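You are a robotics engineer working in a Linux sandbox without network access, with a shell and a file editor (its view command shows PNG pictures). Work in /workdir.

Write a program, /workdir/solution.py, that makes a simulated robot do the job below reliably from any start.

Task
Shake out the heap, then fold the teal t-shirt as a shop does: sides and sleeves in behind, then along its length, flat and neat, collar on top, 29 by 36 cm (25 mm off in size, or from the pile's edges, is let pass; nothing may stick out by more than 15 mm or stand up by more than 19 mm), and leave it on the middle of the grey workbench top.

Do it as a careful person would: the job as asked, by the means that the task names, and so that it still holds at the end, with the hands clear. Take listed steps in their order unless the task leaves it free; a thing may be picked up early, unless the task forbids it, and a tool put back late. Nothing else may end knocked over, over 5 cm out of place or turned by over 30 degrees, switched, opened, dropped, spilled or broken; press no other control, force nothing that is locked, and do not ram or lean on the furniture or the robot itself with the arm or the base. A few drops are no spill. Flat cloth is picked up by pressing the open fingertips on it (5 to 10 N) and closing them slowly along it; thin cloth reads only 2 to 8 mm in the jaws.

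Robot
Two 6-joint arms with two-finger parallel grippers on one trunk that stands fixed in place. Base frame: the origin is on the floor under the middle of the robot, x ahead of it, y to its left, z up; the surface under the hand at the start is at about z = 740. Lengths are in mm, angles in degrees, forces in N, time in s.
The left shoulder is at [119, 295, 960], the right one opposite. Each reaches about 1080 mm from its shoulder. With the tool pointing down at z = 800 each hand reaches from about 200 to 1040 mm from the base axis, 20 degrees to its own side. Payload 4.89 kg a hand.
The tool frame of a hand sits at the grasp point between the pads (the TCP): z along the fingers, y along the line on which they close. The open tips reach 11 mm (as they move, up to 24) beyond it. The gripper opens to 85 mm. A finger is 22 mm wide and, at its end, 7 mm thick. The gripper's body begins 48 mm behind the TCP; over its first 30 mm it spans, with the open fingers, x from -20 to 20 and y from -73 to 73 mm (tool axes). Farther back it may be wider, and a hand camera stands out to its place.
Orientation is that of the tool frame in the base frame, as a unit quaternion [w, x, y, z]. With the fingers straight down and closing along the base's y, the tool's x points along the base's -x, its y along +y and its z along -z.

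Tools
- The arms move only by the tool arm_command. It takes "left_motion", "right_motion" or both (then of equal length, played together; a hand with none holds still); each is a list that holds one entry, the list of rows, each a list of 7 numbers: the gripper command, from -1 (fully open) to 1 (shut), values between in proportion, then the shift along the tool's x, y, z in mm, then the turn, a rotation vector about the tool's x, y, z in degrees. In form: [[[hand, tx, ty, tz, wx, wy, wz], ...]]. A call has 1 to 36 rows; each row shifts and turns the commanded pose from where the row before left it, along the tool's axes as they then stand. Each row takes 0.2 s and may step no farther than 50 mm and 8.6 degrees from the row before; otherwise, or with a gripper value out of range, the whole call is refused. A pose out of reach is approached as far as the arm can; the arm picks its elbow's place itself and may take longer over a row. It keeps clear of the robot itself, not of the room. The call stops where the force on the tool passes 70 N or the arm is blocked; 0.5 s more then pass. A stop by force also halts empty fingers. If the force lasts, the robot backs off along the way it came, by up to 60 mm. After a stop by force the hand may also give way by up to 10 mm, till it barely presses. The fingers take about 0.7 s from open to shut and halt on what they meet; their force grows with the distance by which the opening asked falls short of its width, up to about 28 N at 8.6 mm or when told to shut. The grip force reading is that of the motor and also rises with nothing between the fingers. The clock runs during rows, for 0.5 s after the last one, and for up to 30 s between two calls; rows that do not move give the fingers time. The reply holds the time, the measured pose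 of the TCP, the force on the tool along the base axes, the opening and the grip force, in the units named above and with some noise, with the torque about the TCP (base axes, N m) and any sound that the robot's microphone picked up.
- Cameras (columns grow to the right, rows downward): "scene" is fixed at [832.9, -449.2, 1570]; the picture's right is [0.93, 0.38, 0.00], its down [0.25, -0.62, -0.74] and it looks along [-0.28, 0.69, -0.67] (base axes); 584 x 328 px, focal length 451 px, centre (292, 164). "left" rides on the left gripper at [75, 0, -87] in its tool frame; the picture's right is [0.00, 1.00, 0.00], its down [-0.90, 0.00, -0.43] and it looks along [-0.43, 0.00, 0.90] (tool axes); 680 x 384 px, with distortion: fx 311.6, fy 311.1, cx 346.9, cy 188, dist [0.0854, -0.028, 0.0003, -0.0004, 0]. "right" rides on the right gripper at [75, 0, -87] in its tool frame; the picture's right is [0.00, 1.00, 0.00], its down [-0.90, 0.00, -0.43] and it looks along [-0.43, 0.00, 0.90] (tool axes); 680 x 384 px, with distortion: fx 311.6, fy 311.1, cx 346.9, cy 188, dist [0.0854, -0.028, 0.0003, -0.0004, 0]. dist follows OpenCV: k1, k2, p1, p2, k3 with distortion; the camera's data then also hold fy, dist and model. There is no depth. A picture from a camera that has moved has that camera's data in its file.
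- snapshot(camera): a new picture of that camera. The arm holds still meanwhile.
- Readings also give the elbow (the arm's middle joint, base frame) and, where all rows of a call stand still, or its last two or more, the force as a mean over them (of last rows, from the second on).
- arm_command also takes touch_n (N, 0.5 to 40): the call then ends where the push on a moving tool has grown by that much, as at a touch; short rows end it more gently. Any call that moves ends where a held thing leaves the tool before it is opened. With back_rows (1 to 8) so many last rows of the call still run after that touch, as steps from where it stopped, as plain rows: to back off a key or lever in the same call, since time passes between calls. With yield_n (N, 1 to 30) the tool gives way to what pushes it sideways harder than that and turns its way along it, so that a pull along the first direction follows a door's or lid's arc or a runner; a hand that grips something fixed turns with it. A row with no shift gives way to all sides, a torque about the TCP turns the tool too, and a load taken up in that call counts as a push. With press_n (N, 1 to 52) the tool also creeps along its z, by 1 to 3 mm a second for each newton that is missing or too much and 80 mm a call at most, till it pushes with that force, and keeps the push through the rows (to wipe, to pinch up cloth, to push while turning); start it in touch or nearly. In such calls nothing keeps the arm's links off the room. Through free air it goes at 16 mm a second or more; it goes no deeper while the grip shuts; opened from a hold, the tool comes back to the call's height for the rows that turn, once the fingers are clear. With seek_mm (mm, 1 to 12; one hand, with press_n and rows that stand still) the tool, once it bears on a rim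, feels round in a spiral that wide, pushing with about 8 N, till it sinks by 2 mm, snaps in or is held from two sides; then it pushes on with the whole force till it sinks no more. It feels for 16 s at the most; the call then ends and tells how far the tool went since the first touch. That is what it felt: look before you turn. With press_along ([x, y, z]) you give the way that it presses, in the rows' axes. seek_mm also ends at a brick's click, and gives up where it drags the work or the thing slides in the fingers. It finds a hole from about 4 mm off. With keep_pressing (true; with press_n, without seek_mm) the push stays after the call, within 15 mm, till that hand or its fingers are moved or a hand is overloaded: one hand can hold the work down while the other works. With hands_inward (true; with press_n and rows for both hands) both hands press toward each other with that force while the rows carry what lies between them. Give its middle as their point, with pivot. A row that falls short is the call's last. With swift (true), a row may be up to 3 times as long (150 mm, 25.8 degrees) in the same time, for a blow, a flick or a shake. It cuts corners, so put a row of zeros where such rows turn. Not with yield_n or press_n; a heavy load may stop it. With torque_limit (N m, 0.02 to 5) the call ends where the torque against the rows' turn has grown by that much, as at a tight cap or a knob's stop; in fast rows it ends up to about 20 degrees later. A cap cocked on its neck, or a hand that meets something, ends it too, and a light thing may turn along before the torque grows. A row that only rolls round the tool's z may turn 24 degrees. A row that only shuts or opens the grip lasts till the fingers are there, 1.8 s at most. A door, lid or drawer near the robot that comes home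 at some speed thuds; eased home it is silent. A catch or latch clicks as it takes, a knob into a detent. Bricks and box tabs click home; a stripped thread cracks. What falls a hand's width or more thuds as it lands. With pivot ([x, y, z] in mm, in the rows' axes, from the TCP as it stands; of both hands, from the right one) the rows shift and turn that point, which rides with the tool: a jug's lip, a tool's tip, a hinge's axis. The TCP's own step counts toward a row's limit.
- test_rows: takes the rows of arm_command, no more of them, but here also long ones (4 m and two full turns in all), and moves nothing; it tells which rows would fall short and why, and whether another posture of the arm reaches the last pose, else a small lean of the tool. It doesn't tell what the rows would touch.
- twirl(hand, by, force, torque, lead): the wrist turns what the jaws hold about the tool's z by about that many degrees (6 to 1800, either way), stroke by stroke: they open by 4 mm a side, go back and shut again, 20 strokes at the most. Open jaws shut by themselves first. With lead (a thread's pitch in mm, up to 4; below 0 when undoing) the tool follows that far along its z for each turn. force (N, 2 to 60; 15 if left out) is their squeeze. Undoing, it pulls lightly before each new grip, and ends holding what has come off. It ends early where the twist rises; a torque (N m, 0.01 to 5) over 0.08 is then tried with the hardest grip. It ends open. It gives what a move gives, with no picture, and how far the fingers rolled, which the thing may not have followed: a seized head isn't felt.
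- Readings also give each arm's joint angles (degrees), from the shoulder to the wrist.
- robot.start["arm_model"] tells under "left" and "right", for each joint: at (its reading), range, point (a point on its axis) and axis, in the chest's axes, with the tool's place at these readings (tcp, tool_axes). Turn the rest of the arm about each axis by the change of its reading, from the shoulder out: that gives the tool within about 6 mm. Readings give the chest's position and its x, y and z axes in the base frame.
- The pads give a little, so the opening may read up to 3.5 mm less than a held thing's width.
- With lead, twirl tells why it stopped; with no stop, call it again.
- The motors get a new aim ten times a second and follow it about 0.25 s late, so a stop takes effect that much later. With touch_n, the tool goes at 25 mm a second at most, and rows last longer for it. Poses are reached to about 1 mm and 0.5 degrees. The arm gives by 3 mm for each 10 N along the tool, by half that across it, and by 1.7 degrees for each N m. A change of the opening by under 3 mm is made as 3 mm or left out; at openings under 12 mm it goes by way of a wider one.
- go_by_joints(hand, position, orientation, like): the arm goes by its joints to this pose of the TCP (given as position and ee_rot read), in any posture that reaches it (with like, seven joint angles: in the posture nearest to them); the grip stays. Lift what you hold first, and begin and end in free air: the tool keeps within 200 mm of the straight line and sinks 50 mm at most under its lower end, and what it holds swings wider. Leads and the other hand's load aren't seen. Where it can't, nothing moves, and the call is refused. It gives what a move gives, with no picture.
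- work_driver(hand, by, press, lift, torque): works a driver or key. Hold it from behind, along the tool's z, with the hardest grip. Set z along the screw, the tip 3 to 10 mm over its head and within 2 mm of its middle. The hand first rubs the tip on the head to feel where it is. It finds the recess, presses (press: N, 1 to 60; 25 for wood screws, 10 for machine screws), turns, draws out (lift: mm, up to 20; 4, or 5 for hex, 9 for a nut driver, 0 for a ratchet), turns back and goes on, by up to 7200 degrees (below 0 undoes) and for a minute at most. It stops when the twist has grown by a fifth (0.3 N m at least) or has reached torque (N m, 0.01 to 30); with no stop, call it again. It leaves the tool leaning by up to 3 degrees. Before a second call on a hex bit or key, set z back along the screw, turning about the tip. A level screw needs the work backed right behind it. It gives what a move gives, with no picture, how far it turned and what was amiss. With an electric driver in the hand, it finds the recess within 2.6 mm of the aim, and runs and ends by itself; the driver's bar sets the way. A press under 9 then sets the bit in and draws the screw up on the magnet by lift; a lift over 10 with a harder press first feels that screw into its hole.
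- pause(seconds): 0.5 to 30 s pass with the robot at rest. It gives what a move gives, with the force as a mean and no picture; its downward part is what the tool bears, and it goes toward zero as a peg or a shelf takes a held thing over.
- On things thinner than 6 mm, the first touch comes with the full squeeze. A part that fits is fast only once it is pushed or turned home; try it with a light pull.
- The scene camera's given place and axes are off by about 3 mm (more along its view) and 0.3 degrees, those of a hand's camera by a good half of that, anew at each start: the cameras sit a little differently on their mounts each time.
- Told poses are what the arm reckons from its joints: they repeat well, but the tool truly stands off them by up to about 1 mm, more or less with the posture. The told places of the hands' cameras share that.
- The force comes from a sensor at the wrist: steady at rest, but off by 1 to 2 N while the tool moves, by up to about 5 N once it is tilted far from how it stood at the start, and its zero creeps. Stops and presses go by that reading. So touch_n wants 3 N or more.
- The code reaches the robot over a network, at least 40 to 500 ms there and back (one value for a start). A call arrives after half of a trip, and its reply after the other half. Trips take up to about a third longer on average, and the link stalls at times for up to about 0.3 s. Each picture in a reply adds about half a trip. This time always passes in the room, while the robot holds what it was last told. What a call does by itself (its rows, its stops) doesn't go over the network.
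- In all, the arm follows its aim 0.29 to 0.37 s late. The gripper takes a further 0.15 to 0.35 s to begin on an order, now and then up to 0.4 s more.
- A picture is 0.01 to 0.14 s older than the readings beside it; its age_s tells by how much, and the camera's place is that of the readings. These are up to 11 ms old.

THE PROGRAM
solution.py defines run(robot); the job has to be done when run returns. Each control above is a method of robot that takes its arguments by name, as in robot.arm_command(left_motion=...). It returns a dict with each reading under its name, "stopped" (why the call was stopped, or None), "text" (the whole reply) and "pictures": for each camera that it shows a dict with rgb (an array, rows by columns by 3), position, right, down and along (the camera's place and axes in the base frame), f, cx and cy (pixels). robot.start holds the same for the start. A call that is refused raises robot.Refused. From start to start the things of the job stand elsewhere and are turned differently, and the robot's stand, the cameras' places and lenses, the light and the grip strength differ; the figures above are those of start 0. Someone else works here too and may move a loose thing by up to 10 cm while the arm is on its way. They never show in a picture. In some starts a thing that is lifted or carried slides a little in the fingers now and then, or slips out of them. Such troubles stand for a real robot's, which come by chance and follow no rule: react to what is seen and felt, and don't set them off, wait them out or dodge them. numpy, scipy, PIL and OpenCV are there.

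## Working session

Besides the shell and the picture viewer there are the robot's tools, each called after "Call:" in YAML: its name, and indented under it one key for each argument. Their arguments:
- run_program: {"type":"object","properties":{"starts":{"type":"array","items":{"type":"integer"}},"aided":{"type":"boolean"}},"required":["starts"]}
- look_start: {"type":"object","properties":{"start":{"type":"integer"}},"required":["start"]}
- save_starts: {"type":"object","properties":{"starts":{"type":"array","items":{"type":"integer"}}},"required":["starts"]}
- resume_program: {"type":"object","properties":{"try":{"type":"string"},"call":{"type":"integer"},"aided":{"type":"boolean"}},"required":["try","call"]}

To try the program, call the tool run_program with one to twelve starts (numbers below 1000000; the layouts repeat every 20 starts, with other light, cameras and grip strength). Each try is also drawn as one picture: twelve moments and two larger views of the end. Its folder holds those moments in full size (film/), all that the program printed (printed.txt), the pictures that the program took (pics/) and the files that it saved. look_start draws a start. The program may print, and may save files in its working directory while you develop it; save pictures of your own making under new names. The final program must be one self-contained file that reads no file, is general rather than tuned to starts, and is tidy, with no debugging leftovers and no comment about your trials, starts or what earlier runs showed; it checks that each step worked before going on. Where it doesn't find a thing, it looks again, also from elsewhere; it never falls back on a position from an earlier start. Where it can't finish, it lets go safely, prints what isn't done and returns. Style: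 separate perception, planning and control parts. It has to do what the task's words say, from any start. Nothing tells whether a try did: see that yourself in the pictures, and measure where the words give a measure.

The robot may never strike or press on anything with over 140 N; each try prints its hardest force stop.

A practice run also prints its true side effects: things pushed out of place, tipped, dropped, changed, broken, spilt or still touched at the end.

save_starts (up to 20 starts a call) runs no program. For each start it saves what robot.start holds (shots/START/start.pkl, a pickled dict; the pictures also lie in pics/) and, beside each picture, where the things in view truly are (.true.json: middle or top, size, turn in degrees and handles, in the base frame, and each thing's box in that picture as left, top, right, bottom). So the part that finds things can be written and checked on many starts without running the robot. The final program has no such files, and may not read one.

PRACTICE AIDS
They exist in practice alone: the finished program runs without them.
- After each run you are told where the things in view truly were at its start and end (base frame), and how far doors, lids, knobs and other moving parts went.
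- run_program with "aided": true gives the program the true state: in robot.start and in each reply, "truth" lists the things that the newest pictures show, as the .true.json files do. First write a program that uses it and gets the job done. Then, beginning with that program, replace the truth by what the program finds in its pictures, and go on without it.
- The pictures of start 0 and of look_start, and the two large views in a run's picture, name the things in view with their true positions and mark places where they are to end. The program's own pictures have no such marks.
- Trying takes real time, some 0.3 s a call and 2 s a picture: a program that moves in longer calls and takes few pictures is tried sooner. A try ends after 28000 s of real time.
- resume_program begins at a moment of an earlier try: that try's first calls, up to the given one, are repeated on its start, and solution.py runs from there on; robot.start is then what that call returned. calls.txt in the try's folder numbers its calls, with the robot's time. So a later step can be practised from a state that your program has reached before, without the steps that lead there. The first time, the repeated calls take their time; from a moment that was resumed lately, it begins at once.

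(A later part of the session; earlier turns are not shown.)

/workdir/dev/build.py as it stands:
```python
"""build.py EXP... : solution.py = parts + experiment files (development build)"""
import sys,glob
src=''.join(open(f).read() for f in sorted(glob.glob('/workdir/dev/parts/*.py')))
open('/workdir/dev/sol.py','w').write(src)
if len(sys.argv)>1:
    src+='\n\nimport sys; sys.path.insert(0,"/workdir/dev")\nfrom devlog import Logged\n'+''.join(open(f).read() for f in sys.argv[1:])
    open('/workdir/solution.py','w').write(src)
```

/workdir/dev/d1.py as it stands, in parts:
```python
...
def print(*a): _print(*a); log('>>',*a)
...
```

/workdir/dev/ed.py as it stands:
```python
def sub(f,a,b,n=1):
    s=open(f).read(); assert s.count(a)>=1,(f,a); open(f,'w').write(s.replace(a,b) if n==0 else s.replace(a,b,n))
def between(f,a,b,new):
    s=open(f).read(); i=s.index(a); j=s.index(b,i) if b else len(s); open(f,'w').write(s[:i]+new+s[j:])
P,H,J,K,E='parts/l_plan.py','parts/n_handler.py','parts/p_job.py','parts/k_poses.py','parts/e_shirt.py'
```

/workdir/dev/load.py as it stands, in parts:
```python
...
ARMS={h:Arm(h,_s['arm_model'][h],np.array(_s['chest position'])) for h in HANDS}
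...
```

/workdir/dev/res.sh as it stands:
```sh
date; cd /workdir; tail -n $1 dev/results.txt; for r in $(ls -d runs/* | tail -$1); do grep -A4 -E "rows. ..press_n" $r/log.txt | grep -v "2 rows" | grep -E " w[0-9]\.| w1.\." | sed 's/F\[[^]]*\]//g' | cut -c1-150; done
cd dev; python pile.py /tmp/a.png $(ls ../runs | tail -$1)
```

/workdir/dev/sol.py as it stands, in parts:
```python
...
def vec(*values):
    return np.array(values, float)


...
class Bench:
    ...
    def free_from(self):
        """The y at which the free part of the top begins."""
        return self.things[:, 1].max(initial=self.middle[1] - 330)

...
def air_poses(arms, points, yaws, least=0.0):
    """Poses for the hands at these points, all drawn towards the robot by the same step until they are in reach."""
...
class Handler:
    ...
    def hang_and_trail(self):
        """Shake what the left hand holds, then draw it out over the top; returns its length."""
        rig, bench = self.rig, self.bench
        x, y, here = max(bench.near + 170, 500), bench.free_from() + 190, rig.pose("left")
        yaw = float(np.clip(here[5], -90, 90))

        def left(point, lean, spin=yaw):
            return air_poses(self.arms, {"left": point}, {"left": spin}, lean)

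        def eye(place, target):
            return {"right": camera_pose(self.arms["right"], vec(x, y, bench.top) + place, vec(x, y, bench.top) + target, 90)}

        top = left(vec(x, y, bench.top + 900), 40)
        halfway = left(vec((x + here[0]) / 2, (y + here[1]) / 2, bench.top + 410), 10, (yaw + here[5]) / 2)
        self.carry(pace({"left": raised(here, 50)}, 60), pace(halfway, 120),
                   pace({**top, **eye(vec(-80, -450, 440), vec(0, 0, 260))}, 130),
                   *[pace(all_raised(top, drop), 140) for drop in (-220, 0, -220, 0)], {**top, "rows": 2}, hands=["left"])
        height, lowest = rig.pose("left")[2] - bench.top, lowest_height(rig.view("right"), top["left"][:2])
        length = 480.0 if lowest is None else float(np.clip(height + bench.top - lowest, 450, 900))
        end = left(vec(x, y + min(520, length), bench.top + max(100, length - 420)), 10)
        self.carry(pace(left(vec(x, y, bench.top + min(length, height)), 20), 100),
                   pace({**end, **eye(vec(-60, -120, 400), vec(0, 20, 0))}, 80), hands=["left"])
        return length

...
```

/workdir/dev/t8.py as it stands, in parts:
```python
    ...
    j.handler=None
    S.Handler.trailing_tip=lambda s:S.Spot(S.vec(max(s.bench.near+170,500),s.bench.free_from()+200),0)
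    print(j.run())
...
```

```bash
cd /workdir/dev; python t8.py 0: 0:r 18:a 18:ar 9:as 2>&1 | grep -v -E "^(Shak|Spread|Folding the|Folding along|Laying|HOLD|the shirt is folded| time)|90\] R\[" | cut -c1-340; cat d2.py
```

```text
== start 0:
UNREACHABLE left 0 [403.0, 600.0, 1210.0, 31.0, -0.0, 167.0] 462.0 [102.47   0.47]
UNREACHABLE left 6 [534.0, 306.0, 1360.0, 67.0, -10.0, 93.0] 444.0 [92.86  0.34]
UNREACHABLE left 7 [525.0, 319.0, 1430.0, 86.0, -13.0, 92.0] 428.0 [98.82  0.46]
UNREACHABLE left 8 [517.0, 332.0, 1500.0, 105.0, -15.0, 91.0] 439.0 [108.57   0.48]
UNREACHABLE left 9 [508.0, 345.0, 1570.0, 124.0, -18.0, 91.0] 483.0 [116.55   0.4 ]
UNREACHABLE left 0 [500.0, 357.0, 1633.0, 125.0, -18.0, 90.0] 532.0 [118.74   0.43]
UNREACHABLE left 1 [500.0, 356.0, 1627.0, 108.0, -15.0, 90.0] 538.0 [112.63   0.58]
UNREACHABLE left 2 [500.0, 356.0, 1620.0, 91.0, -13.0, 90.0] 574.0 [99.87  0.65]
UNREACHABLE left 3 [501.0, 355.0, 1613.0, 74.0, -11.0, 90.0] 637.0 [86.15  0.6 ]
UNREACHABLE left 4 [501.0, 355.0, 1607.0, 57.0, -8.0, 90.0] 712.0 [78.71  0.46]
UNREACHABLE left 5 [500.0, 361.0, 1290.0, 48.0, -7.0, 90.0] 449.0 [76.06  0.39]
UNREACHABLE left 6 [500.0, 360.0, 1360.0, 67.0, -9.0, 90.0] 424.0 [81.34  0.57]
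UNREACHABLE left 7 [500.0, 360.0, 1430.0, 86.0, -12.0, 90.0] 411.0 [94.99  0.67]
UNREACHABLE left 8 [500.0, 359.0, 1500.0, 105.0, -15.0, 90.0] 429.0 [110.75   0.61]
UNREACHABLE left 9 [500.0, 358.0, 1570.0, 124.0, -18.0, 90.0] 478.0 [118.58   0.45]
UNREACHABLE left 0 [500.0, 357.0, 1633.0, 125.0, -18.0, 90.0] 532.0 [118.74   0.43]
UNREACHABLE left 1 [500.0, 356.0, 1627.0, 108.0, -15.0, 90.0] 538.0 [112.63   0.58]
UNREACHABLE left 2 [500.0, 356.0, 1620.0, 91.0, -13.0, 90.0] 574.0 [99.87  0.65]
UNREACHABLE left 3 [501.0, 355.0, 1613.0, 74.0, -11.0, 90.0] 637.0 [86.15  0.6 ]
UNREACHABLE left 4 [501.0, 355.0, 1607.0, 57.0, -8.0, 90.0] 712.0 [78.71  0.46]
ARMS CLOSE [187, 129, 108, 129, 187, 129, 108, 71, 41, 22, -3, -22, 31, 90, 144, 185, 214, 243, 262, 240, 237, 235] {'left': [255.0, 812.0, 1231.0, -0.0, -0.0, 100.0], 'right': [255.0, 227.0, 1231.0, -0.0, -0.0, 100.0]}
bench [ 247. 1049. -104.  867.] 167.5
HALVE shift [-28.  59.] pile off middle [-75.  16.] cpu 0.2
   path L[-1, 0, 0] R[18, 30, 60]; L[-14, 0, 0] R[31, 39, 62]; L[-10, 16, 1] R[40, 60, 53]; L[-10, 16, 1] R[34, 71, 50]; L[-10, 16, 1] R[31, 61, 54]; L[-18, 0, 0] R[35, 39, 62]; L[-5, 0, 0] R[22, 31, 61]; L[0, 0, 0] R[18, 30, 60]; L[0, 0, 0] R[18, 30, 60];
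 pinch {'left': [693.0, 518.0, 757.0, 0.0, -0.0, -0.0], 'right': [504.0, 510.0, 761.0, 18.0, 30.0, 60.0]}
== start 0:r
UNREACHABLE left 0 [403.0, 600.0, 1210.0, 31.0, -0.0, 167.0] 462.0 [102.47   0.47]
UNREACHABLE left 6 [534.0, 306.0, 1360.0, 67.0, -10.0, 93.0] 444.0 [92.86  0.34]
UNREACHABLE left 7 [525.0, 319.0, 1430.0, 86.0, -13.0, 92.0] 428.0 [98.82  0.46]
UNREACHABLE left 8 [517.0, 332.0, 1500.0, 105.0, -15.0, 91.0] 439.0 [108.57   0.48]
UNREACHABLE left 9 [508.0, 345.0, 1570.0, 124.0, -18.0, 91.0] 483.0 [116.55   0.4 ]
UNREACHABLE left 0 [500.0, 357.0, 1633.0, 125.0, -18.0, 90.0] 532.0 [118.74   0.43]
UNREACHABLE left 1 [500.0, 356.0, 1627.0, 108.0, -15.0, 90.0] 538.0 [112.63   0.58]
UNREACHABLE left 2 [500.0, 356.0, 1620.0, 91.0, -13.0, 90.0] 574.0 [99.87  0.65]
UNREACHABLE left 3 [501.0, 355.0, 1613.0, 74.0, -11.0, 90.0] 637.0 [86.15  0.6 ]
UNREACHABLE left 4 [501.0, 355.0, 1607.0, 57.0, -8.0, 90.0] 712.0 [78.71  0.46]
UNREACHABLE left 5 [500.0, 361.0, 1290.0, 48.0, -7.0, 90.0] 449.0 [76.06  0.39]
UNREACHABLE left 6 [500.0, 360.0, 1360.0, 67.0, -9.0, 90.0] 424.0 [81.34  0.57]
UNREACHABLE left 7 [500.0, 360.0, 1430.0, 86.0, -12.0, 90.0] 411.0 [94.99  0.67]
UNREACHABLE left 8 [500.0, 359.0, 1500.0, 105.0, -15.0, 90.0] 429.0 [110.75   0.61]
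UNREACHABLE left 9 [500.0, 358.0, 1570.0, 124.0, -18.0, 90.0] 478.0 [118.58   0.45]
UNREACHABLE left 0 [500.0, 357.0, 1633.0, 125.0, -18.0, 90.0] 532.0 [118.74   0.43]
UNREACHABLE left 1 [500.0, 356.0, 1627.0, 108.0, -15.0, 90.0] 538.0 [112.63   0.58]
UNREACHABLE left 2 [500.0, 356.0, 1620.0, 91.0, -13.0, 90.0] 574.0 [99.87  0.65]
UNREACHABLE left 3 [501.0, 355.0, 1613.0, 74.0, -11.0, 90.0] 637.0 [86.15  0.6 ]
UNREACHABLE left 4 [501.0, 355.0, 1607.0, 57.0, -8.0, 90.0] 712.0 [78.71  0.46]
UNREACHABLE left 6 [564.0, 402.0, 1360.0, 67.0, -9.0, 45.0] 453.0 [35.77  0.56]
UNREACHABLE left 7 [548.0, 391.0, 1430.0, 86.0, -11.0, 45.0] 435.0 [49.61  0.65]
UNREACHABLE left 8 [532.0, 380.0, 1500.0, 105.0, -14.0, 45.0] 447.0 [65.38  0.61]
UNREACHABLE left 9 [516.0, 369.0, 1570.0, 124.0, -17.0, 45.0] 489.0 [73.82  0.46]
UNREACHABLE left 0 [500.0, 357.0, 1633.0, 125.0, -18.0, 45.0] 532.0 [73.73  0.43]
UNREACHABLE left 1 [500.0, 356.0, 1627.0, 108.0, -15.0, 45.0] 538.0 [67.62  0.58]
UNREACHABLE left 2 [500.0, 356.0, 1620.0, 91.0, -13.0, 45.0] 574.0 [54.86  0.65]
UNREACHABLE left 3 [501.0, 355.0, 1613.0, 74.0, -11.0, 45.0] 637.0 [41.15  0.6 ]
UNREACHABLE left 4 [501.0, 355.0, 1607.0, 57.0, -8.0, 45.0] 712.0 [33.7   0.46]
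UNREACHABLE left 5 [500.0, 361.0, 1290.0, 48.0, -7.0, 90.0] 449.0 [76.06  0.39]
UNREACHABLE left 6 [500.0, 360.0, 1360.0, 67.0, -9.0, 90.0] 424.0 [81.34  0.57]
UNREACHABLE left 7 [500.0, 360.0, 1430.0, 86.0, -12.0, 90.0] 411.0 [94.99  0.67]
UNREACHABLE left 8 [500.0, 359.0, 1500.0, 105.0, -15.0, 90.0] 429.0 [110.75   0.61]
UNREACHABLE left 9 [500.0, 358.0, 1570.0, 124.0, -18.0, 90.0] 478.0 [118.58   0.45]
UNREACHABLE left 0 [500.0, 357.0, 1633.0, 125.0, -18.0, 90.0] 532.0 [118.74   0.43]
UNREACHABLE left 1 [500.0, 356.0, 1627.0, 108.0, -15.0, 90.0] 538.0 [112.63   0.58]
UNREACHABLE left 2 [500.0, 356.0, 1620.0, 91.0, -13.0, 90.0] 574.0 [99.87  0.65]
UNREACHABLE left 3 [501.0, 355.0, 1613.0, 74.0, -11.0, 90.0] 637.0 [86.15  0.6 ]
UNREACHABLE left 4 [501.0, 355.0, 1607.0, 57.0, -8.0, 90.0] 712.0 [78.71  0.46]
UNREACHABLE left 6 [564.0, 402.0, 1360.0, 67.0, -9.0, 45.0] 453.0 [35.77  0.56]
UNREACHABLE left 7 [548.0, 391.0, 1430.0, 86.0, -11.0, 45.0] 435.0 [49.61  0.65]
UNREACHABLE left 8 [532.0, 380.0, 1500.0, 105.0, -14.0, 45.0] 447.0 [65.38  0.61]
UNREACHABLE left 9 [516.0, 369.0, 1570.0, 124.0, -17.0, 45.0] 489.0 [73.82  0.46]
UNREACHABLE left 0 [500.0, 357.0, 1633.0, 125.0, -18.0, 45.0] 532.0 [73.73  0.43]
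UNREACHABLE left 1 [500.0, 356.0, 1627.0, 108.0, -15.0, 45.0] 538.0 [67.62  0.58]
UNREACHABLE left 2 [500.0, 356.0, 1620.0, 91.0, -13.0, 45.0] 574.0 [54.86  0.65]
UNREACHABLE left 3 [501.0, 355.0, 1613.0, 74.0, -11.0, 45.0] 637.0 [41.15  0.6 ]
UNREACHABLE left 4 [501.0, 355.0, 1607.0, 57.0, -8.0, 45.0] 712.0 [33.7   0.46]
UNREACHABLE left 5 [500.0, 361.0, 1290.0, 48.0, -7.0, 90.0] 449.0 [76.06  0.39]
UNREACHABLE left 6 [500.0, 360.0, 1360.0, 67.0, -9.0, 90.0] 424.0 [81.34  0.57]
UNREACHABLE left 7 [500.0, 360.0, 1430.0, 86.0, -12.0, 90.0] 411.0 [94.99  0.67]
UNREACHABLE left 8 [500.0, 359.0, 1500.0, 105.0, -15.0, 90.0] 429.0 [110.75   0.61]
UNREACHABLE left 9 [500.0, 358.0, 1570.0, 124.0, -18.0, 90.0] 478.0 [118.58   0.45]
UNREACHABLE left 0 [500.0, 357.0, 1633.0, 125.0, -18.0, 90.0] 532.0 [118.74   0.43]
UNREACHABLE left 1 [500.0, 356.0, 1627.0, 108.0, -15.0, 90.0] 538.0 [112.63   0.58]
UNREACHABLE left 2 [500.0, 356.0, 1620.0, 91.0, -13.0, 90.0] 574.0 [99.87  0.65]
UNREACHABLE left 3 [501.0, 355.0, 1613.0, 74.0, -11.0, 90.0] 637.0 [86.15  0.6 ]
UNREACHABLE left 4 [501.0, 355.0, 1607.0, 57.0, -8.0, 90.0] 712.0 [78.71  0.46]
the shirt is not folded
bench [ 247. 1049. -104.  867.] 167.5
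 pinch {'right': [500.0, 368.0, 762.0, 0.0, 0.0, 90.0]}
== start 18:a
bench [ 295. 1099. -742.  821.] -62.5
HALVE shift [21. 18.] pile off middle [-75. 128.] cpu 0.2
   path L[-1, 0, 0] R[11, 0, 0]; L[-14, 0, 0] R[25, 15, -3]; L[-18, 0, 0] R[31, 40, -11]; L[-18, 0, 0] R[33, 53, -16]; L[-18, 0, 0] R[31, 40, -11]; L[-18, 0, 0] R[28, 15, -4]; L[-5, 0, 0] R[15, 0, 0]; L[0, 0, 0] R[10, 0, 0]; L[0, 0, 0] R[10, 0, 0];
 pinch {'left': [692.0, 330.0, 757.0, 0.0, 0.0, 0.0], 'right': [505.0, 330.0, 759.0, 10.0, 0.0, 0.0]}
== start 18:ar
None
bench [ 295. 1099. -742.  821.] -62.5
HALVE shift [  21. -372.] pile off middle [-75.  93.] cpu 0.2
   path L[-1, 0, 0] R[11, 0, 0]; L[-14, 0, 0] R[24, 0, 0]; L[-18, -8, -1] R[28, 0, 0]; L[-10, -16, -1] R[28, 0, 0]; L[-18, -15, -3] R[28, 0, 0]; L[-18, 0, 0] R[28, 7, -2]; L[-5, 0, 0] R[15, 0, 0]; L[0, 0, 0] R[10, 0, 0]; L[0, 0, 0] R[10, 0, 0];
 pinch {'left': [692.0, 324.0, 757.0, 0.0, -0.0, -0.0], 'right': [505.0, 324.0, 759.0, 10.0, -0.0, -0.0]}
== start 9:as
UNREACHABLE left 5 [753.0, 765.0, 1431.0, 30.0, 15.0, 90.0] 825.0 [53.34  0.12]
bench [ 385. 1199. -401.  826.] -7.5
HALVE shift [57. 38.] pile off middle [-75.  10.] cpu 0.4
   path L[-1, 0, 0] R[21, 0, 0]; L[-14, 0, 0] R[35, 14, -5]; L[0, 0, 0] R[40, 28, -12]; L[0, 0, 0] R[44, 48, -22]; L[-10, -8, -1] R[44, 48, -22]; L[-18, 0, 0] R[40, 28, -12]; L[-5, 0, 0] R[25, 7, -2]; L[0, 0, 0] R[20, 0, 0]; L[0, 0, 0] R[20, 0, 0];
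 pinch {'left': [752.0, 365.0, 757.0, 0.0, 0.0, 0.0], 'right': [562.0, 365.0, 760.0, 20.0, 0.0, 0.0]}
VAR={}
def run(robot):
    globals().update(ROUNDS=11,ROUNDS_FOR_ONE_GO=11); globals().update(VAR.get(START,{})); log(VAR.get(START))
    s=Dev(Logged(robot)); print(s.run())
    if s.stage==PILE: s.inspect()
```

```bash
cd /workdir/dev; grep -H "^bench" ../runs/*/log.txt | sed 's#../runs/##;s#/log.txt##' | awk -F: '{split($1,a,"start"); print a[2], $0}' | sort -n | cut -c1-90; python - <<'EOF'
from load import *
print(ARMS['left'].tool,ARMS['left'].wrist,ARMS['left'].span)
for x in(500,550,620):
  for y in(50,150,230,300,360):
    print(x,y,[air_poses(ARMS,{'left':vec(x,y,z)},{'left':90},l)['left'].round().astype(int).tolist() for z,l in((1640,40),(1400,20))])
EOF
```

```text
0 006_start0:bench [ 247. 1048. -344.  867.] 42.5
0 007_start0:bench [ 247. 1049. -344.  867.] 42.5
0 019_start0:bench [ 247. 1049. -344.  867.] 45.0
1 006_start1:bench [ 233. 1049. -352.  885.] -5.0
1 007_start1:bench [ 233. 1049. -352.  885.] -5.0
1 019_start1:bench [ 233. 1049. -352.  874.] -5.0
2 006_start2:bench [ 285. 1097. -504.  721.] -137.5
2 007_start2:bench [ 285. 1097. -504.  721.] -137.5
2 019_start2:bench [ 285. 1097. -504.  721.] -137.5
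3 006_start3:bench [ 389. 1200. -399.  819.] 22.5
3 007_start3:bench [ 389. 1199. -399.  819.] 22.5
3 019_start3:bench [ 389. 1200. -399.  819.] 22.5
4 006_start4:bench [ 448. 1243. -346.  873.] 17.5
4 007_start4:bench [ 447. 1241. -346.  873.] 12.5
4 019_start4:bench [ 428. 1243. -346.  873.] 17.5
5 006_start5:bench [ 382. 1195. -503.  731.] -187.5
5 007_start5:bench [ 382. 1195. -504.  730.] -187.5
5 020_start5:bench [ 382. 1194. -504.  730.] -185.0
6 020_start6:bench [ 296. 1100. -300.  923.] 62.5
7 011_start7:bench [ 345. 1149. -448.  779.] -92.5
7 020_start7:bench [ 348. 1149. -448.  779.] -95.0
9 020_start9:bench [ 385. 1199. -401.  825.] -7.5
10 020_start10:bench [ 387. 1193. -441.  774.] -92.5
12 020_start12:bench [ 385. 1196. -298.  924.] 50.0
13 011_start13:bench [ 441. 1245. -458.  767.] -105.0
14 011_start14:bench [ 396. 1200. -296.  923.] 87.5
14 019_start14:bench [ 394. 1200. -296.  923.] 87.5
16 011_start16:bench [ 356. 1150. -352.  863.] 60.0
18 011_start18:bench [ 295. 1099. -399.  821.] -80.0
20 011_start20:bench [ 240. 1050. -347.  869.] 42.5
242.0000003417846 100.06402000000001 817.0026343251292
500 50 [[500, 50, 1640, 43, -36, 90], [500, 50, 1400, 15, -13, 90]]
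500 150 [[500, 150, 1640, 44, -27, 90], [500, 150, 1400, 17, -10, 90]]
500 230 [[500, 230, 1640, 44, -19, 90], [500, 230, 1400, 18, -8, 90]]
500 300 [[500, 300, 1640, 135, -37, 90], [500, 300, 1400, 19, -5, 90]]
500 360 [[500, 360, 1640, 143, -19, 90], [500, 360, 1400, 20, -3, 90]]
550 50 [[550, 50, 1640, 48, -36, 90], [550, 50, 1400, 16, -12, 90]]
550 150 [[550, 150, 1640, 49, -27, 90], [550, 150, 1400, 18, -10, 90]]
550 230 [[550, 230, 1640, 48, -19, 90], [550, 230, 1400, 19, -7, 90]]
550 300 [[550, 300, 1640, 51, -12, 90], [550, 300, 1400, 19, -5, 90]]
550 360 [[550, 360, 1640, 48, -6, 90], [550, 360, 1400, 20, -2, 90]]
620 50 [[620, 50, 1640, 53, -35, 90], [620, 50, 1400, 17, -11, 90]]
620 150 [[620, 150, 1640, 54, -26, 90], [620, 150, 1400, 18, -9, 90]]
620 230 [[620, 230, 1640, 53, -18, 90], [620, 230, 1400, 19, -6, 90]]
620 300 [[620, 300, 1640, 55, -12, 90], [620, 300, 1400, 20, -4, 90]]
620 360 [[620, 360, 1640, 56, -6, 90], [620, 360, 1400, 20, -2, 90]]
```

```bash
cd /workdir/dev; python - <<'EOF'
from ed import *
sub(H,'max(bench.near + 170, 500), bench.free_from() + 190','max(bench.near + 170, 550), bench.free_from() + 190')
sub('t8.py','max(s.bench.near+170,500)','max(s.bench.near+170,550)')
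EOF
python build.py d1.py d2.py; python t8.py 1: 2:r 2>&1 | grep -v -E "^(Shak|Spread|Folding the|Folding along|Laying|HOLD|the shirt is folded| time)|90\] R\[" | cut -c1-240|head -30
```

```text
== start 1:
UNREACHABLE left 0 [412.0, 600.0, 1286.0, 36.0, -3.0, 172.0] 526.0 [104.41   0.58]
UNREACHABLE left 0 [428.0, 591.0, 1285.0, 37.0, -0.0, 180.0] 513.0 [119.08   0.55]
Traceback (most recent call last):
  File "/workdir/dev/t8.py", line 45, in <module>
    print(j.run())
          ~~~~~^^
  File "/workdir/solution.py", line 1408, in run
    layout = self.survey()
  File "/workdir/solution.py", line 1473, in survey
    pickle.dump((b.near,b.far,b.right,b.left,b.top,b.things,s.rig.gains),open('bench.pkl','wb'))
                 ^^^^^^
AttributeError: 'NoneType' object has no attribute 'near'
```

Call:
run_program:
  starts: [14,4,13,11,17,19]
  aided: true

```text
start 14: the program ran to its end; ended at 200 s after 83 calls; force stops 0; side effects: none; picture: runs/028_start14/film.png
truly, at the start (base frame, mm): teal t-shirt middle [741.0, 326.0, 786.0], its own corners (two of the hem, then the upper outer ends) [[643.0, 369.0, 742.0], [675.0, 350.0, 741.0], [645.0, 287.0, 770.0], [646.0, 300.0, 744.0]], the middle of its top edge [800.0, 305.0, 819.0], 12% lying open; washing basket middle [722.0, -97.0, 775.0], turned 160.0 degrees
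truly, at the end (base frame, mm): middle of the grey workbench top top [755.0, 310.0, 740.0], turned -90.0 degrees; teal t-shirt middle [664.0, 258.0, 755.0], its own corners (two of the hem, then the upper outer ends) [[602.0, 407.0, 755.0], [759.0, 397.0, 746.0], [683.0, 330.0, 745.0], [697.0, 308.0, 745.0]], the middle of its top edge [626.0, 426.0, 743.0], 28% lying open; washing basket middle [722.0, -97.0, 775.0], turned 160.0 degrees
Shaking the shirt out
Laying the shirt out by one side
Laying the shirt out by one side
Folding the first side in behind
Folding the second side in behind
Folding along the length
None

start 4: the program ran to its end; ended at 215 s after 82 calls; force stops 0; side effects: none; picture: runs/028_start4/film.png
truly, at the start (base frame, mm): teal t-shirt middle [792.0, 276.0, 786.0], its own corners (two of the hem, then the upper outer ends) [[694.0, 318.0, 742.0], [725.0, 300.0, 741.0], [695.0, 237.0, 770.0], [696.0, 250.0, 744.0]], the middle of its top edge [850.0, 255.0, 819.0], 12% lying open; washing basket middle [851.0, -168.0, 775.0], turned -159.0 degrees
truly, at the end (base frame, mm): middle of the grey workbench top top [805.0, 260.0, 740.0], turned -90.0 degrees; teal t-shirt middle [767.0, 188.0, 754.0], its own corners (two of the hem, then the upper outer ends) [[704.0, 347.0, 744.0], [939.0, 305.0, 762.0], [757.0, 301.0, 746.0], [788.0, 246.0, 744.0]], the middle of its top edge [762.0, 360.0, 743.0], 28% lying open; washing basket middle [851.0, -168.0, 775.0], turned -159.0 degrees
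Shaking the shirt out
Spreading the shirt by two tips
Laying the shirt out by one side
Folding the first side in behind
Folding the second side in behind
Folding along the length
the shirt is folded, but not right in its width and its edges

start 13: the program ran to its end; ended at 200 s after 75 calls; force stops 0; side effects: none; picture: runs/028_start13/film.png
truly, at the start (base frame, mm): teal t-shirt middle [792.0, 176.0, 786.0], its own corners (two of the hem, then the upper outer ends) [[693.0, 218.0, 742.0], [725.0, 200.0, 741.0], [695.0, 137.0, 770.0], [696.0, 150.0, 744.0]], the middle of its top edge [850.0, 155.0, 819.0], 12% lying open; washing basket middle [757.0, -261.0, 775.0], turned 180.0 degrees
truly, at the end (base frame, mm): middle of the grey workbench top top [805.0, 160.0, 740.0], turned -90.0 degrees; teal t-shirt middle [764.0, 92.0, 753.0], its own corners (two of the hem, then the upper outer ends) [[706.0, 259.0, 750.0], [876.0, 252.0, 746.0], [805.0, 146.0, 746.0], [773.0, 164.0, 764.0]], the middle of its top edge [748.0, 263.0, 744.0], 29% lying open; washing basket middle [757.0, -261.0, 775.0], turned 180.0 degrees
Shaking the shirt out
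Laying the shirt out by one side
Folding the first side in behind
Folding the second side in behind
Folding along the length
None

start 11: the program ran to its end; ended at 507 s after 189 calls; force stops 1, the hardest at 70 N; side effects: none; picture: runs/028_start11/film.png
truly, at the start (base frame, mm): teal t-shirt middle [749.0, 213.0, 786.0], its own corners (two of the hem, then the upper outer ends) [[847.0, 171.0, 742.0], [815.0, 189.0, 741.0], [845.0, 253.0, 770.0], [844.0, 239.0, 744.0]], the middle of its top edge [691.0, 235.0, 819.0], 12% lying open; washing basket middle [864.0, -186.0, 775.0], turned 166.0 degrees
truly, at the end (base frame, mm): middle of the grey workbench top top [755.0, 210.0, 740.0], turned -90.0 degrees; teal t-shirt middle [639.0, 470.0, 749.0], its own corners (two of the hem, then the upper outer ends) [[536.0, 153.0, 742.0], [577.0, 146.0, 742.0], [564.0, 604.0, 751.0], [452.0, 588.0, 747.0]], the middle of its top edge [748.0, 811.0, 750.0], 63% lying open
Shaking the shirt out
Shaking the shirt out
Laying the shirt out by one side
Folding the first side in behind
That did not work: the left hand holds no cloth
Shaking the shirt out
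That did not work: the left hand holds no cloth
Shaking the shirt out
Spreading the shirt by two tips
Spreading the shirt by two tips
That did not work: stopped in row 3 (right hand): the force on the tool passed its limit at 70 N (the readings are from after the stop); the commanded pose is now the measured one
Spreading the shirt by two tips
Laying the shirt out by one side
Folding the first side in behind
the shirt is not folded

start 17: the program ran to its end; ended at 394 s after 147 calls; force stops 0; side effects: none; picture: runs/028_start17/film.png
truly, at the start (base frame, mm): teal t-shirt middle [751.0, 255.0, 781.0], its own corners (two of the hem, then the upper outer ends) [[846.0, 268.0, 749.0], [743.0, 233.0, 741.0], [837.0, 362.0, 748.0], [826.0, 191.0, 741.0]], the middle of its top edge [645.0, 289.0, 744.0], 12% lying open; washing basket middle [898.0, -130.0, 775.0], turned -180.0 degrees
truly, at the end (base frame, mm): middle of the grey workbench top top [755.0, 260.0, 740.0], turned -90.0 degrees; teal t-shirt middle [656.0, 363.0, 743.0], its own corners (two of the hem, then the upper outer ends) [[812.0, 722.0, 742.0], [445.0, 719.0, 755.0], [367.0, 187.0, 682.0], [706.0, 192.0, 741.0]], the middle of its top edge [682.0, 55.0, 742.0], 83% lying open
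Shaking the shirt out
Spreading the shirt by two tips
Laying the shirt out by one side
Laying the shirt out by one side
Laying the shirt out by one side
Folding the first side in behind
Laying the shirt out by one side
Folding the first side in behind
Laying the shirt out by one side
Folding the first side in behind
Laying the shirt out by one side
the shirt is not folded

start 19: the program ran to its end; ended at 184 s after 74 calls; force stops 0; side effects: none; picture: runs/028_start19/film.png
truly, at the start (base frame, mm): teal t-shirt middle [640.0, 335.0, 781.0], its own corners (two of the hem, then the upper outer ends) [[544.0, 322.0, 749.0], [647.0, 357.0, 741.0], [553.0, 228.0, 748.0], [564.0, 399.0, 741.0]], the middle of its top edge [745.0, 300.0, 744.0], 12% lying open; washing basket middle [707.0, -155.0, 775.0], turned -172.0 degrees
truly, at the end (base frame, mm): middle of the grey workbench top top [655.0, 310.0, 740.0], turned -90.0 degrees; teal t-shirt middle [662.0, 250.0, 754.0], its own corners (two of the hem, then the upper outer ends) [[570.0, 404.0, 744.0], [697.0, 391.0, 751.0], [659.0, 329.0, 751.0], [669.0, 304.0, 745.0]], the middle of its top edge [655.0, 424.0, 742.0], 28% lying open; washing basket middle [707.0, -155.0, 775.0], turned -172.0 degrees
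Shaking the shirt out
Laying the shirt out by one side
Folding the first side in behind
Folding the second side in behind
Folding along the length
None
```

```bash
cd /workdir/dev; for k in 14 4 13 19; do echo == $k; grep -E "^(SHAPE|HALVE|FAULTS|bench)" ../runs/028_start$k/log.txt | cut -c1-230; grep -A8 HALVE ../runs/028_start$k/log.txt | grep -E "pinch|6 rows|path" | sed 's/F\[[^]]*\]//g' | cut -c1-330; done; python pile.py /tmp/a.png 028_start14 028_start4 028_start13 028_start19
```

```text
== 14
bench [ 394. 1200. -296.  923.] 90.0
SHAPE stage 2 widths [282, 282, 282, 278, 282] span 286 len 678 out 12 angle 89 mid [604. 487.] | true sides [663. 277. 651. 277.] top 765 hem from top [[-64.0, -678.0], [52.0, -675.0]] z [742. 741. 745. 743.]
HALVE shift [77. 22.] pile off middle [-120.    6.] cpu 0.3
SHAPE stage 3 widths [286, 284, 298, 302, 296] span 302 len 348 out 5 angle 90 mid [670. 275.] | true sides [310. 278. 311. 276.] top 790 hem from top [[-69.0, -42.0], [88.0, -51.0]] z [755. 746. 745. 745.]
FAULTS []
pinch {'left': [695.0, 476.0, 757.0, 0.0, -0.0, -1.0], 'right': [502.0, 474.0, 761.0, 31.0, 17.0, 29.0]}
  #74 [1555 +37] t=180.8 (+2.9, 6 rows) {'press_n': 7} L [693, 475, 768]  w6.7 g17 R [509, 478, 769]  w5.9 g17 
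   path L[-1, 0, -1] R[32, 24, 27]; L[-14, 0, -1] R[48, 37, 21]; L[-10, 0, -1] R[63, 57, 1]; L[0, 8, -1] R[63, 57, 1]; L[0, 0, -1] R[58, 49, 10]; L[-18, 0, -1] R[51, 30, 25]; L[-5, 0, -1] R[36, 18, 30]; L[0, 0, -1] R[31, 17, 29]; L[0, 0, -1] R[31, 17, 29];
== 4
bench [ 428. 1241. -346.  873.] 15.0
SHAPE stage 2 widths [276, 276, 270, 260, 266] span 286 len 683 out 9 angle 88 mid [618. 419.] | true sides [657. 260. 645. 275.] top 762 hem from top [[-19.0, -682.0], [44.0, -670.0]] z [742. 741. 746. 741.]
HALVE shift [151.  13.] pile off middle [-75. -18.] cpu 0.4
SHAPE stage 3 widths [260, 266, 282, 316, 334] span 340 len 355 out 35 angle 86 mid [770. 205.] | true sides [300. 250. 289. 324.] top 792 hem from top [[-76.0, -41.0], [162.0, -66.0]] z [744. 762. 746. 744.]
FAULTS ['its width', 'its edges']
pinch {'left': [706.0, 410.0, 757.0, 0.0, -0.0, -2.0], 'right': [514.0, 415.0, 761.0, 28.0, -1.0, -2.0]}
  #73 [1707 +44] t=193.9 (+3.5, 6 rows) {'press_n': 7} L [706, 411, 768]  w5.9 g30 R [519, 416, 770]  w6.3 g18 
   path L[-1, 0, -2] R[30, 7, -4]; L[-14, 1, -2] R[46, 25, -15]; L[0, 0, -2] R[43, 36, -18]; L[14, 0, -2] R[51, 32, -22]; L[14, 0, -2] R[48, 17, -12]; L[0, 0, -2] R[47, 5, -5]; L[-5, 0, -2] R[34, -1, -2]; L[0, 0, -2] R[28, 0, -2]; L[0, 0, -2] R[28, 0, -2];
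== 13
bench [ 440. 1246. -458.  767.] -107.5
SHAPE stage 2 widths [278, 280, 282, 280, 282] span 284 len 684 out 4 angle 90 mid [707. 352.] | true sides [655. 280. 655. 277.] top 766 hem from top [[-62.0, -682.0], [67.0, -674.0]] z [742. 741. 743. 745.]
HALVE shift [ 60. -11.] pile off middle [-75.   0.] cpu 0.7
SHAPE stage 3 widths [282, 286, 296, 304, 310] span 312 len 352 out 10 angle 92 mid [763. 108.] | true sides [294. 279. 320. 290.] top 781 hem from top [[-50.0, -23.0], [119.0, -37.0]] z [750. 746. 746. 764.]
FAULTS []
pinch {'left': [799.0, 346.0, 757.0, 0.0, 0.0, 0.0], 'right': [609.0, 345.0, 760.0, 20.0, 0.0, 0.0]}
  #66 [1679 +40] t=181.5 (+3.1, 6 rows) {'press_n': 7} L [800, 346, 768]  w9.9 g40 R [613, 348, 770]  w7.6 g24 
   path L[0, 0, 0] R[21, 8, -1]; L[-14, 0, 0] R[36, 22, -8]; L[-9, -16, -1] R[42, 37, -16]; L[1, -8, 0] R[42, 37, -16]; L[1, 0, 0] R[40, 28, -12]; L[-9, -8, 0] R[39, 14, -6]; L[-5, -8, 0] R[26, 1, 0]; L[1, -8, 0] R[20, 1, 0]; L[1, -8, 0] R[20, 1, 0];
== 19
bench [ 284. 1098. -302.  921.] 7.5
SHAPE stage 2 widths [272, 274, 280, 278, 278] span 290 len 681 out 19 angle 90 mid [600. 419.] | true sides [654. 266. 655. 275.] top 763 hem from top [[-66.0, -687.0], [44.0, -670.0]] z [742. 742. 745. 741.]
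HALVE shift [64. 78.] pile off middle [-30.  -0.] cpu 0.6
SHAPE stage 3 widths [280, 280, 288, 293, 300] span 302 len 352 out 8 angle 93 mid [660. 266.] | true sides [290. 281. 313. 301.] top 778 hem from top [[-84.0, -33.0], [43.0, -52.0]] z [744. 751. 751. 745.]
FAULTS []
pinch {'left': [689.0, 412.0, 757.0, 0.0, 0.0, 0.0], 'right': [499.0, 412.0, 760.0, 20.0, 0.0, 0.0]}
  #65 [1488 +38] t=165.6 (+2.8, 6 rows) {'press_n': 7} L [688, 411, 768]  w7.6 g24 R [499, 411, 771]  w8.4 g23 
   path L[-1, 0, 0] R[21, 8, -1]; L[-14, 0, 0] R[36, 29, -10]; L[-10, 16, 1] R[44, 48, -21]; L[0, 16, 0] R[44, 48, -21]; L[-10, 0, 0] R[35, 52, -17]; L[-18, 0, 0] R[40, 28, -11]; L[-5, 0, 0] R[25, 8, -2]; L[0, 0, 0] R[20, 0, 0]; L[0, 0, 0] R[20, 0, 0];
```

View /tmp/a.png

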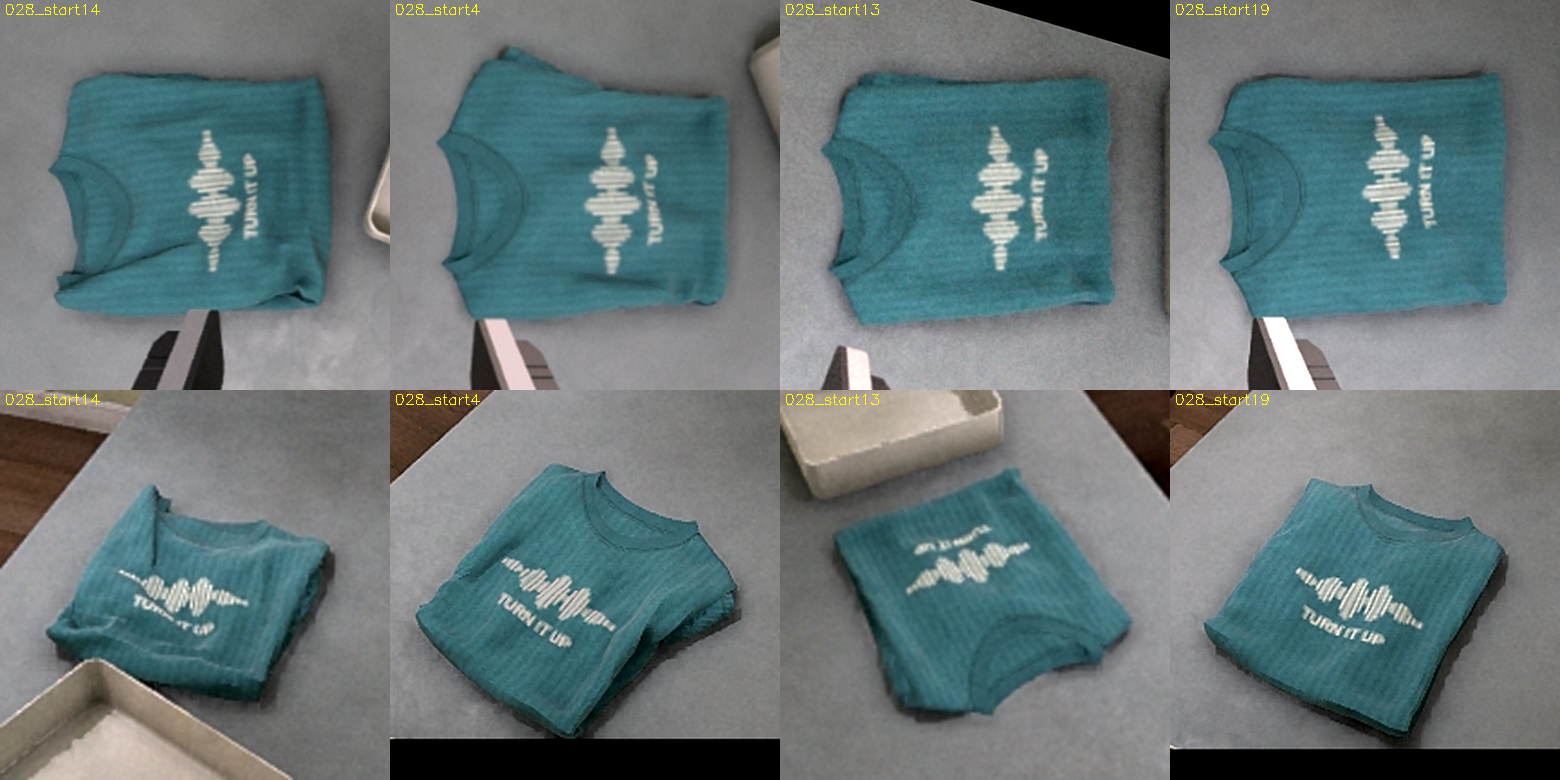

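```bash
cd /workdir/dev; wc -l parts/*.py; cat parts/p_job.py
```

```text
  135 parts/a_geometry.py
  149 parts/b_view.py
   77 parts/c_bench.py
   25 parts/d_tips.py
  181 parts/e_shirt.py
   30 parts/f_strip.py
  153 parts/k_poses.py
  234 parts/l_plan.py
   91 parts/m_control.py
  218 parts/n_handler.py
  144 parts/p_job.py
 1437 total


# =============================================================================
# The job: look, choose the next step, do it, look again
# =============================================================================

BENCH_TOP = 740.0
ROUNDS, ROUNDS_FOR_ONE_GO = 30, 9
HEAP, OPENED, STRIP, PILE = range(4)


class Job:
    """Keeps the stage that the shirt should have reached; each look has to bear that out."""

    def __init__(self, robot):
        self.rig = Rig(robot)
        self.bench = self.handler = None
        self.stage, self.collar_way, self.pile_place = HEAP, 90.0, None
        self.failed, self.poor_lays = [], 0

    def look_from(self, eyes, ahead):
        """Pictures from all cameras, those on the hands above these places and aimed this far ahead of them."""
        rig = self.rig
        rig.move(*rig.travel({hand: camera_pose(rig.arms[hand], vec(*eye, BENCH_TOP + 660),
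                                                vec(eye[0] + ahead, eye[1], BENCH_TOP), 180) for hand, eye in eyes.items()}))
        return [rig.view(camera) for camera in (*HANDS, "scene")]

    def survey(self):
        """Find the bench, what stands on it and the shirt; None if the bench's edges do not show."""
        rig = self.rig
        balls = robot_balls(rig.arms, rig.readings)
        centre = np.mean([pose[:2] for pose in rig.poses().values()], axis=0) + vec(150, 0)
        views = []
        for camera, picture in rig.readings["pictures"].items():
            rig.gains[camera] = View(picture, balls).grey_gains(centre, BENCH_TOP)
            views.append(View(picture, balls, rig.gains[camera]))
        for dx, dy, apart in ((0, 0, 240), (-120, 60, 330), (90, -60, 200), (-40, -150, 300)):
            cloth = GRID[PlanView(views, BENCH_TOP + 40).cloth()]
            centre = cloth.mean(0) if len(cloth) * CELL ** 2 > 10000 else centre
            views = self.look_from({hand: centre + vec(dx - 110, dy + 10 + rig.arms[hand].side * apart) for hand in HANDS}, 130)
            self.bench = find_bench(PlanView(views, BENCH_TOP), centre)
            if self.bench:
                self.bench.things = find_things(views, self.bench)
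                self.handler = Handler(rig, self.bench)
                return Layout(PlanView(views, BENCH_TOP + 10), self.bench)
        return None

    def look(self):
        """How the shirt lies now, looking from other places too if it does not show."""
        bench = self.bench
        for dx, dy in ((0, 0), (-130, -170), (80, 120)):
            middle, ahead = vec(bench.near + 230, (bench.free_from() + bench.left) / 2), 110
            if self.stage == PILE:
                middle, ahead = self.pile_place - vec(100, -25), 10
            views = self.look_from({"left": middle + vec(dx, dy + 180), "right": middle + vec(dx, dy - 230)}, ahead)
            layout = Layout(PlanView(views, bench.top + {STRIP: 10, PILE: 14}.get(self.stage, 5)), bench)
            bench.note_things(find_things(views, bench))
            if layout.found:
                break
        return layout

    def attempt(self, name, spots, stage, move):
        print(name)
        self.failed.append(spots)
        move()
        self.stage, self.failed = stage, []

    def shake_out(self, layout, collar_way=None):
        """From a shoulder where the collar's way is known; else from any tip, and again from the lowest one."""
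        arms = self.rig.arms
        ways = [] if collar_way is None else [collar_way + 50, collar_way - 50]
        shoulder = choose_tip(layout, arms, sorted(ways, key=lambda way: heading(way)[0]), self.failed)
        spots = shoulder or choose_tip(layout, arms, ways_round(layout), self.failed)
        if spots is None:
            self.failed = []
            raise Mishap("no tip of the shirt is within reach")
        self.stage, self.poor_lays = HEAP, 0
        self.attempt("Shaking the shirt out", spots, OPENED, lambda: self.handler.shake_out(spots, not shoulder))

    def lay_out(self, layout):
        """The next step on the way from an opened shirt to a face-up strip that lies along the bench."""
        arms, handler = self.rig.arms, self.handler
        self.poor_lays += layout.share < 0.68
        if self.poor_lays > 3:
            return self.shake_out(layout)
        side = layout.known and abs(wrap(layout.whole.angle - 90, 180)) < 25 and folded_side(layout)
        second = side and second_side_spots(layout, side)
        if second and worth_trying(second, self.failed) and pinch_poses(arms, self.bench, second, AT_EDGE):
            self.collar_way = layout.whole.angle
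            return self.attempt("Folding the second side in behind", second, STRIP,
                                lambda: handler.tuck_side(second, side * layout.whole.axes[0]))
        hold = layout.known and choose_side_hold(layout, arms, self.failed)
        if hold:
            return self.attempt("Folding the first side in behind" if hold.on_line else "Laying the shirt out by one side",
                                hold.spots, OPENED, lambda: handler.relay(layout, hold))
        tips = 0.3 < layout.share < 0.68 and choose_tips(layout, arms, self.failed)
        if tips:
            return self.attempt("Spreading the shirt by two tips", tips, OPENED, lambda: handler.spread_by_tips(tips))
        return self.shake_out(layout, layout.whole.angle if layout.known else None)

    def fold_length(self, layout):
        """Fold the strip along its length; begin anew if it is no longer a strip that the hands can take."""
        arms, strip = self.rig.arms, Oblong(layout.mask, self.collar_way)
        if abs(strip.width - STRIP_WIDTH) < 40 and abs(strip.length - LENGTH) < 45 and layout.print_area > 2500:
            spots, way, tries = middle_spots(strip), -strip.place.up, len(self.failed)
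            shift = pile_shift(arms, self.bench, spots, way) if tries < 4 else None
            if shift is not None:
                self.pile_place = strip.middle + shift + way * PILE_LENGTH / 2
                return self.attempt("Folding along the length", spots, PILE,
                                    lambda: self.handler.halve(spots, halving_steps(shift, way), tries < 2))
        return self.shake_out(layout, self.collar_way)

    def run(self):
        """Returns what is left undone, or None."""
        layout = self.survey()
        if layout is None:
            return "the edges of the bench top were not found"
        for rounds_left in range(ROUNDS, -1, -1):
            if not layout.found:
                return "the shirt was not found on the bench top"
            if self.stage == PILE:
                faults = " and ".join(pile_faults(Oblong(layout.mask, self.collar_way), layout))
                if not faults or rounds_left < ROUNDS_FOR_ONE_GO:
                    return f"the shirt is folded, but not right in {faults}" if faults else None
                print("The pile is not right in", faults)
            if not rounds_left:
                break
            try:
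                if self.stage == OPENED:
                    self.lay_out(layout)
                elif self.stage == STRIP:
                    self.fold_length(layout)
                else:
                    self.shake_out(layout, self.collar_way if self.stage == PILE else None)
            except Mishap as trouble:
                print("That did not work:", trouble)
                self.handler.set_down()
            layout = self.look()
        return "the shirt is not folded"


def run(robot):
    undone = Job(robot).run()
    print("Not done: " + undone if undone else "The shirt lies folded on the bench top.")
```

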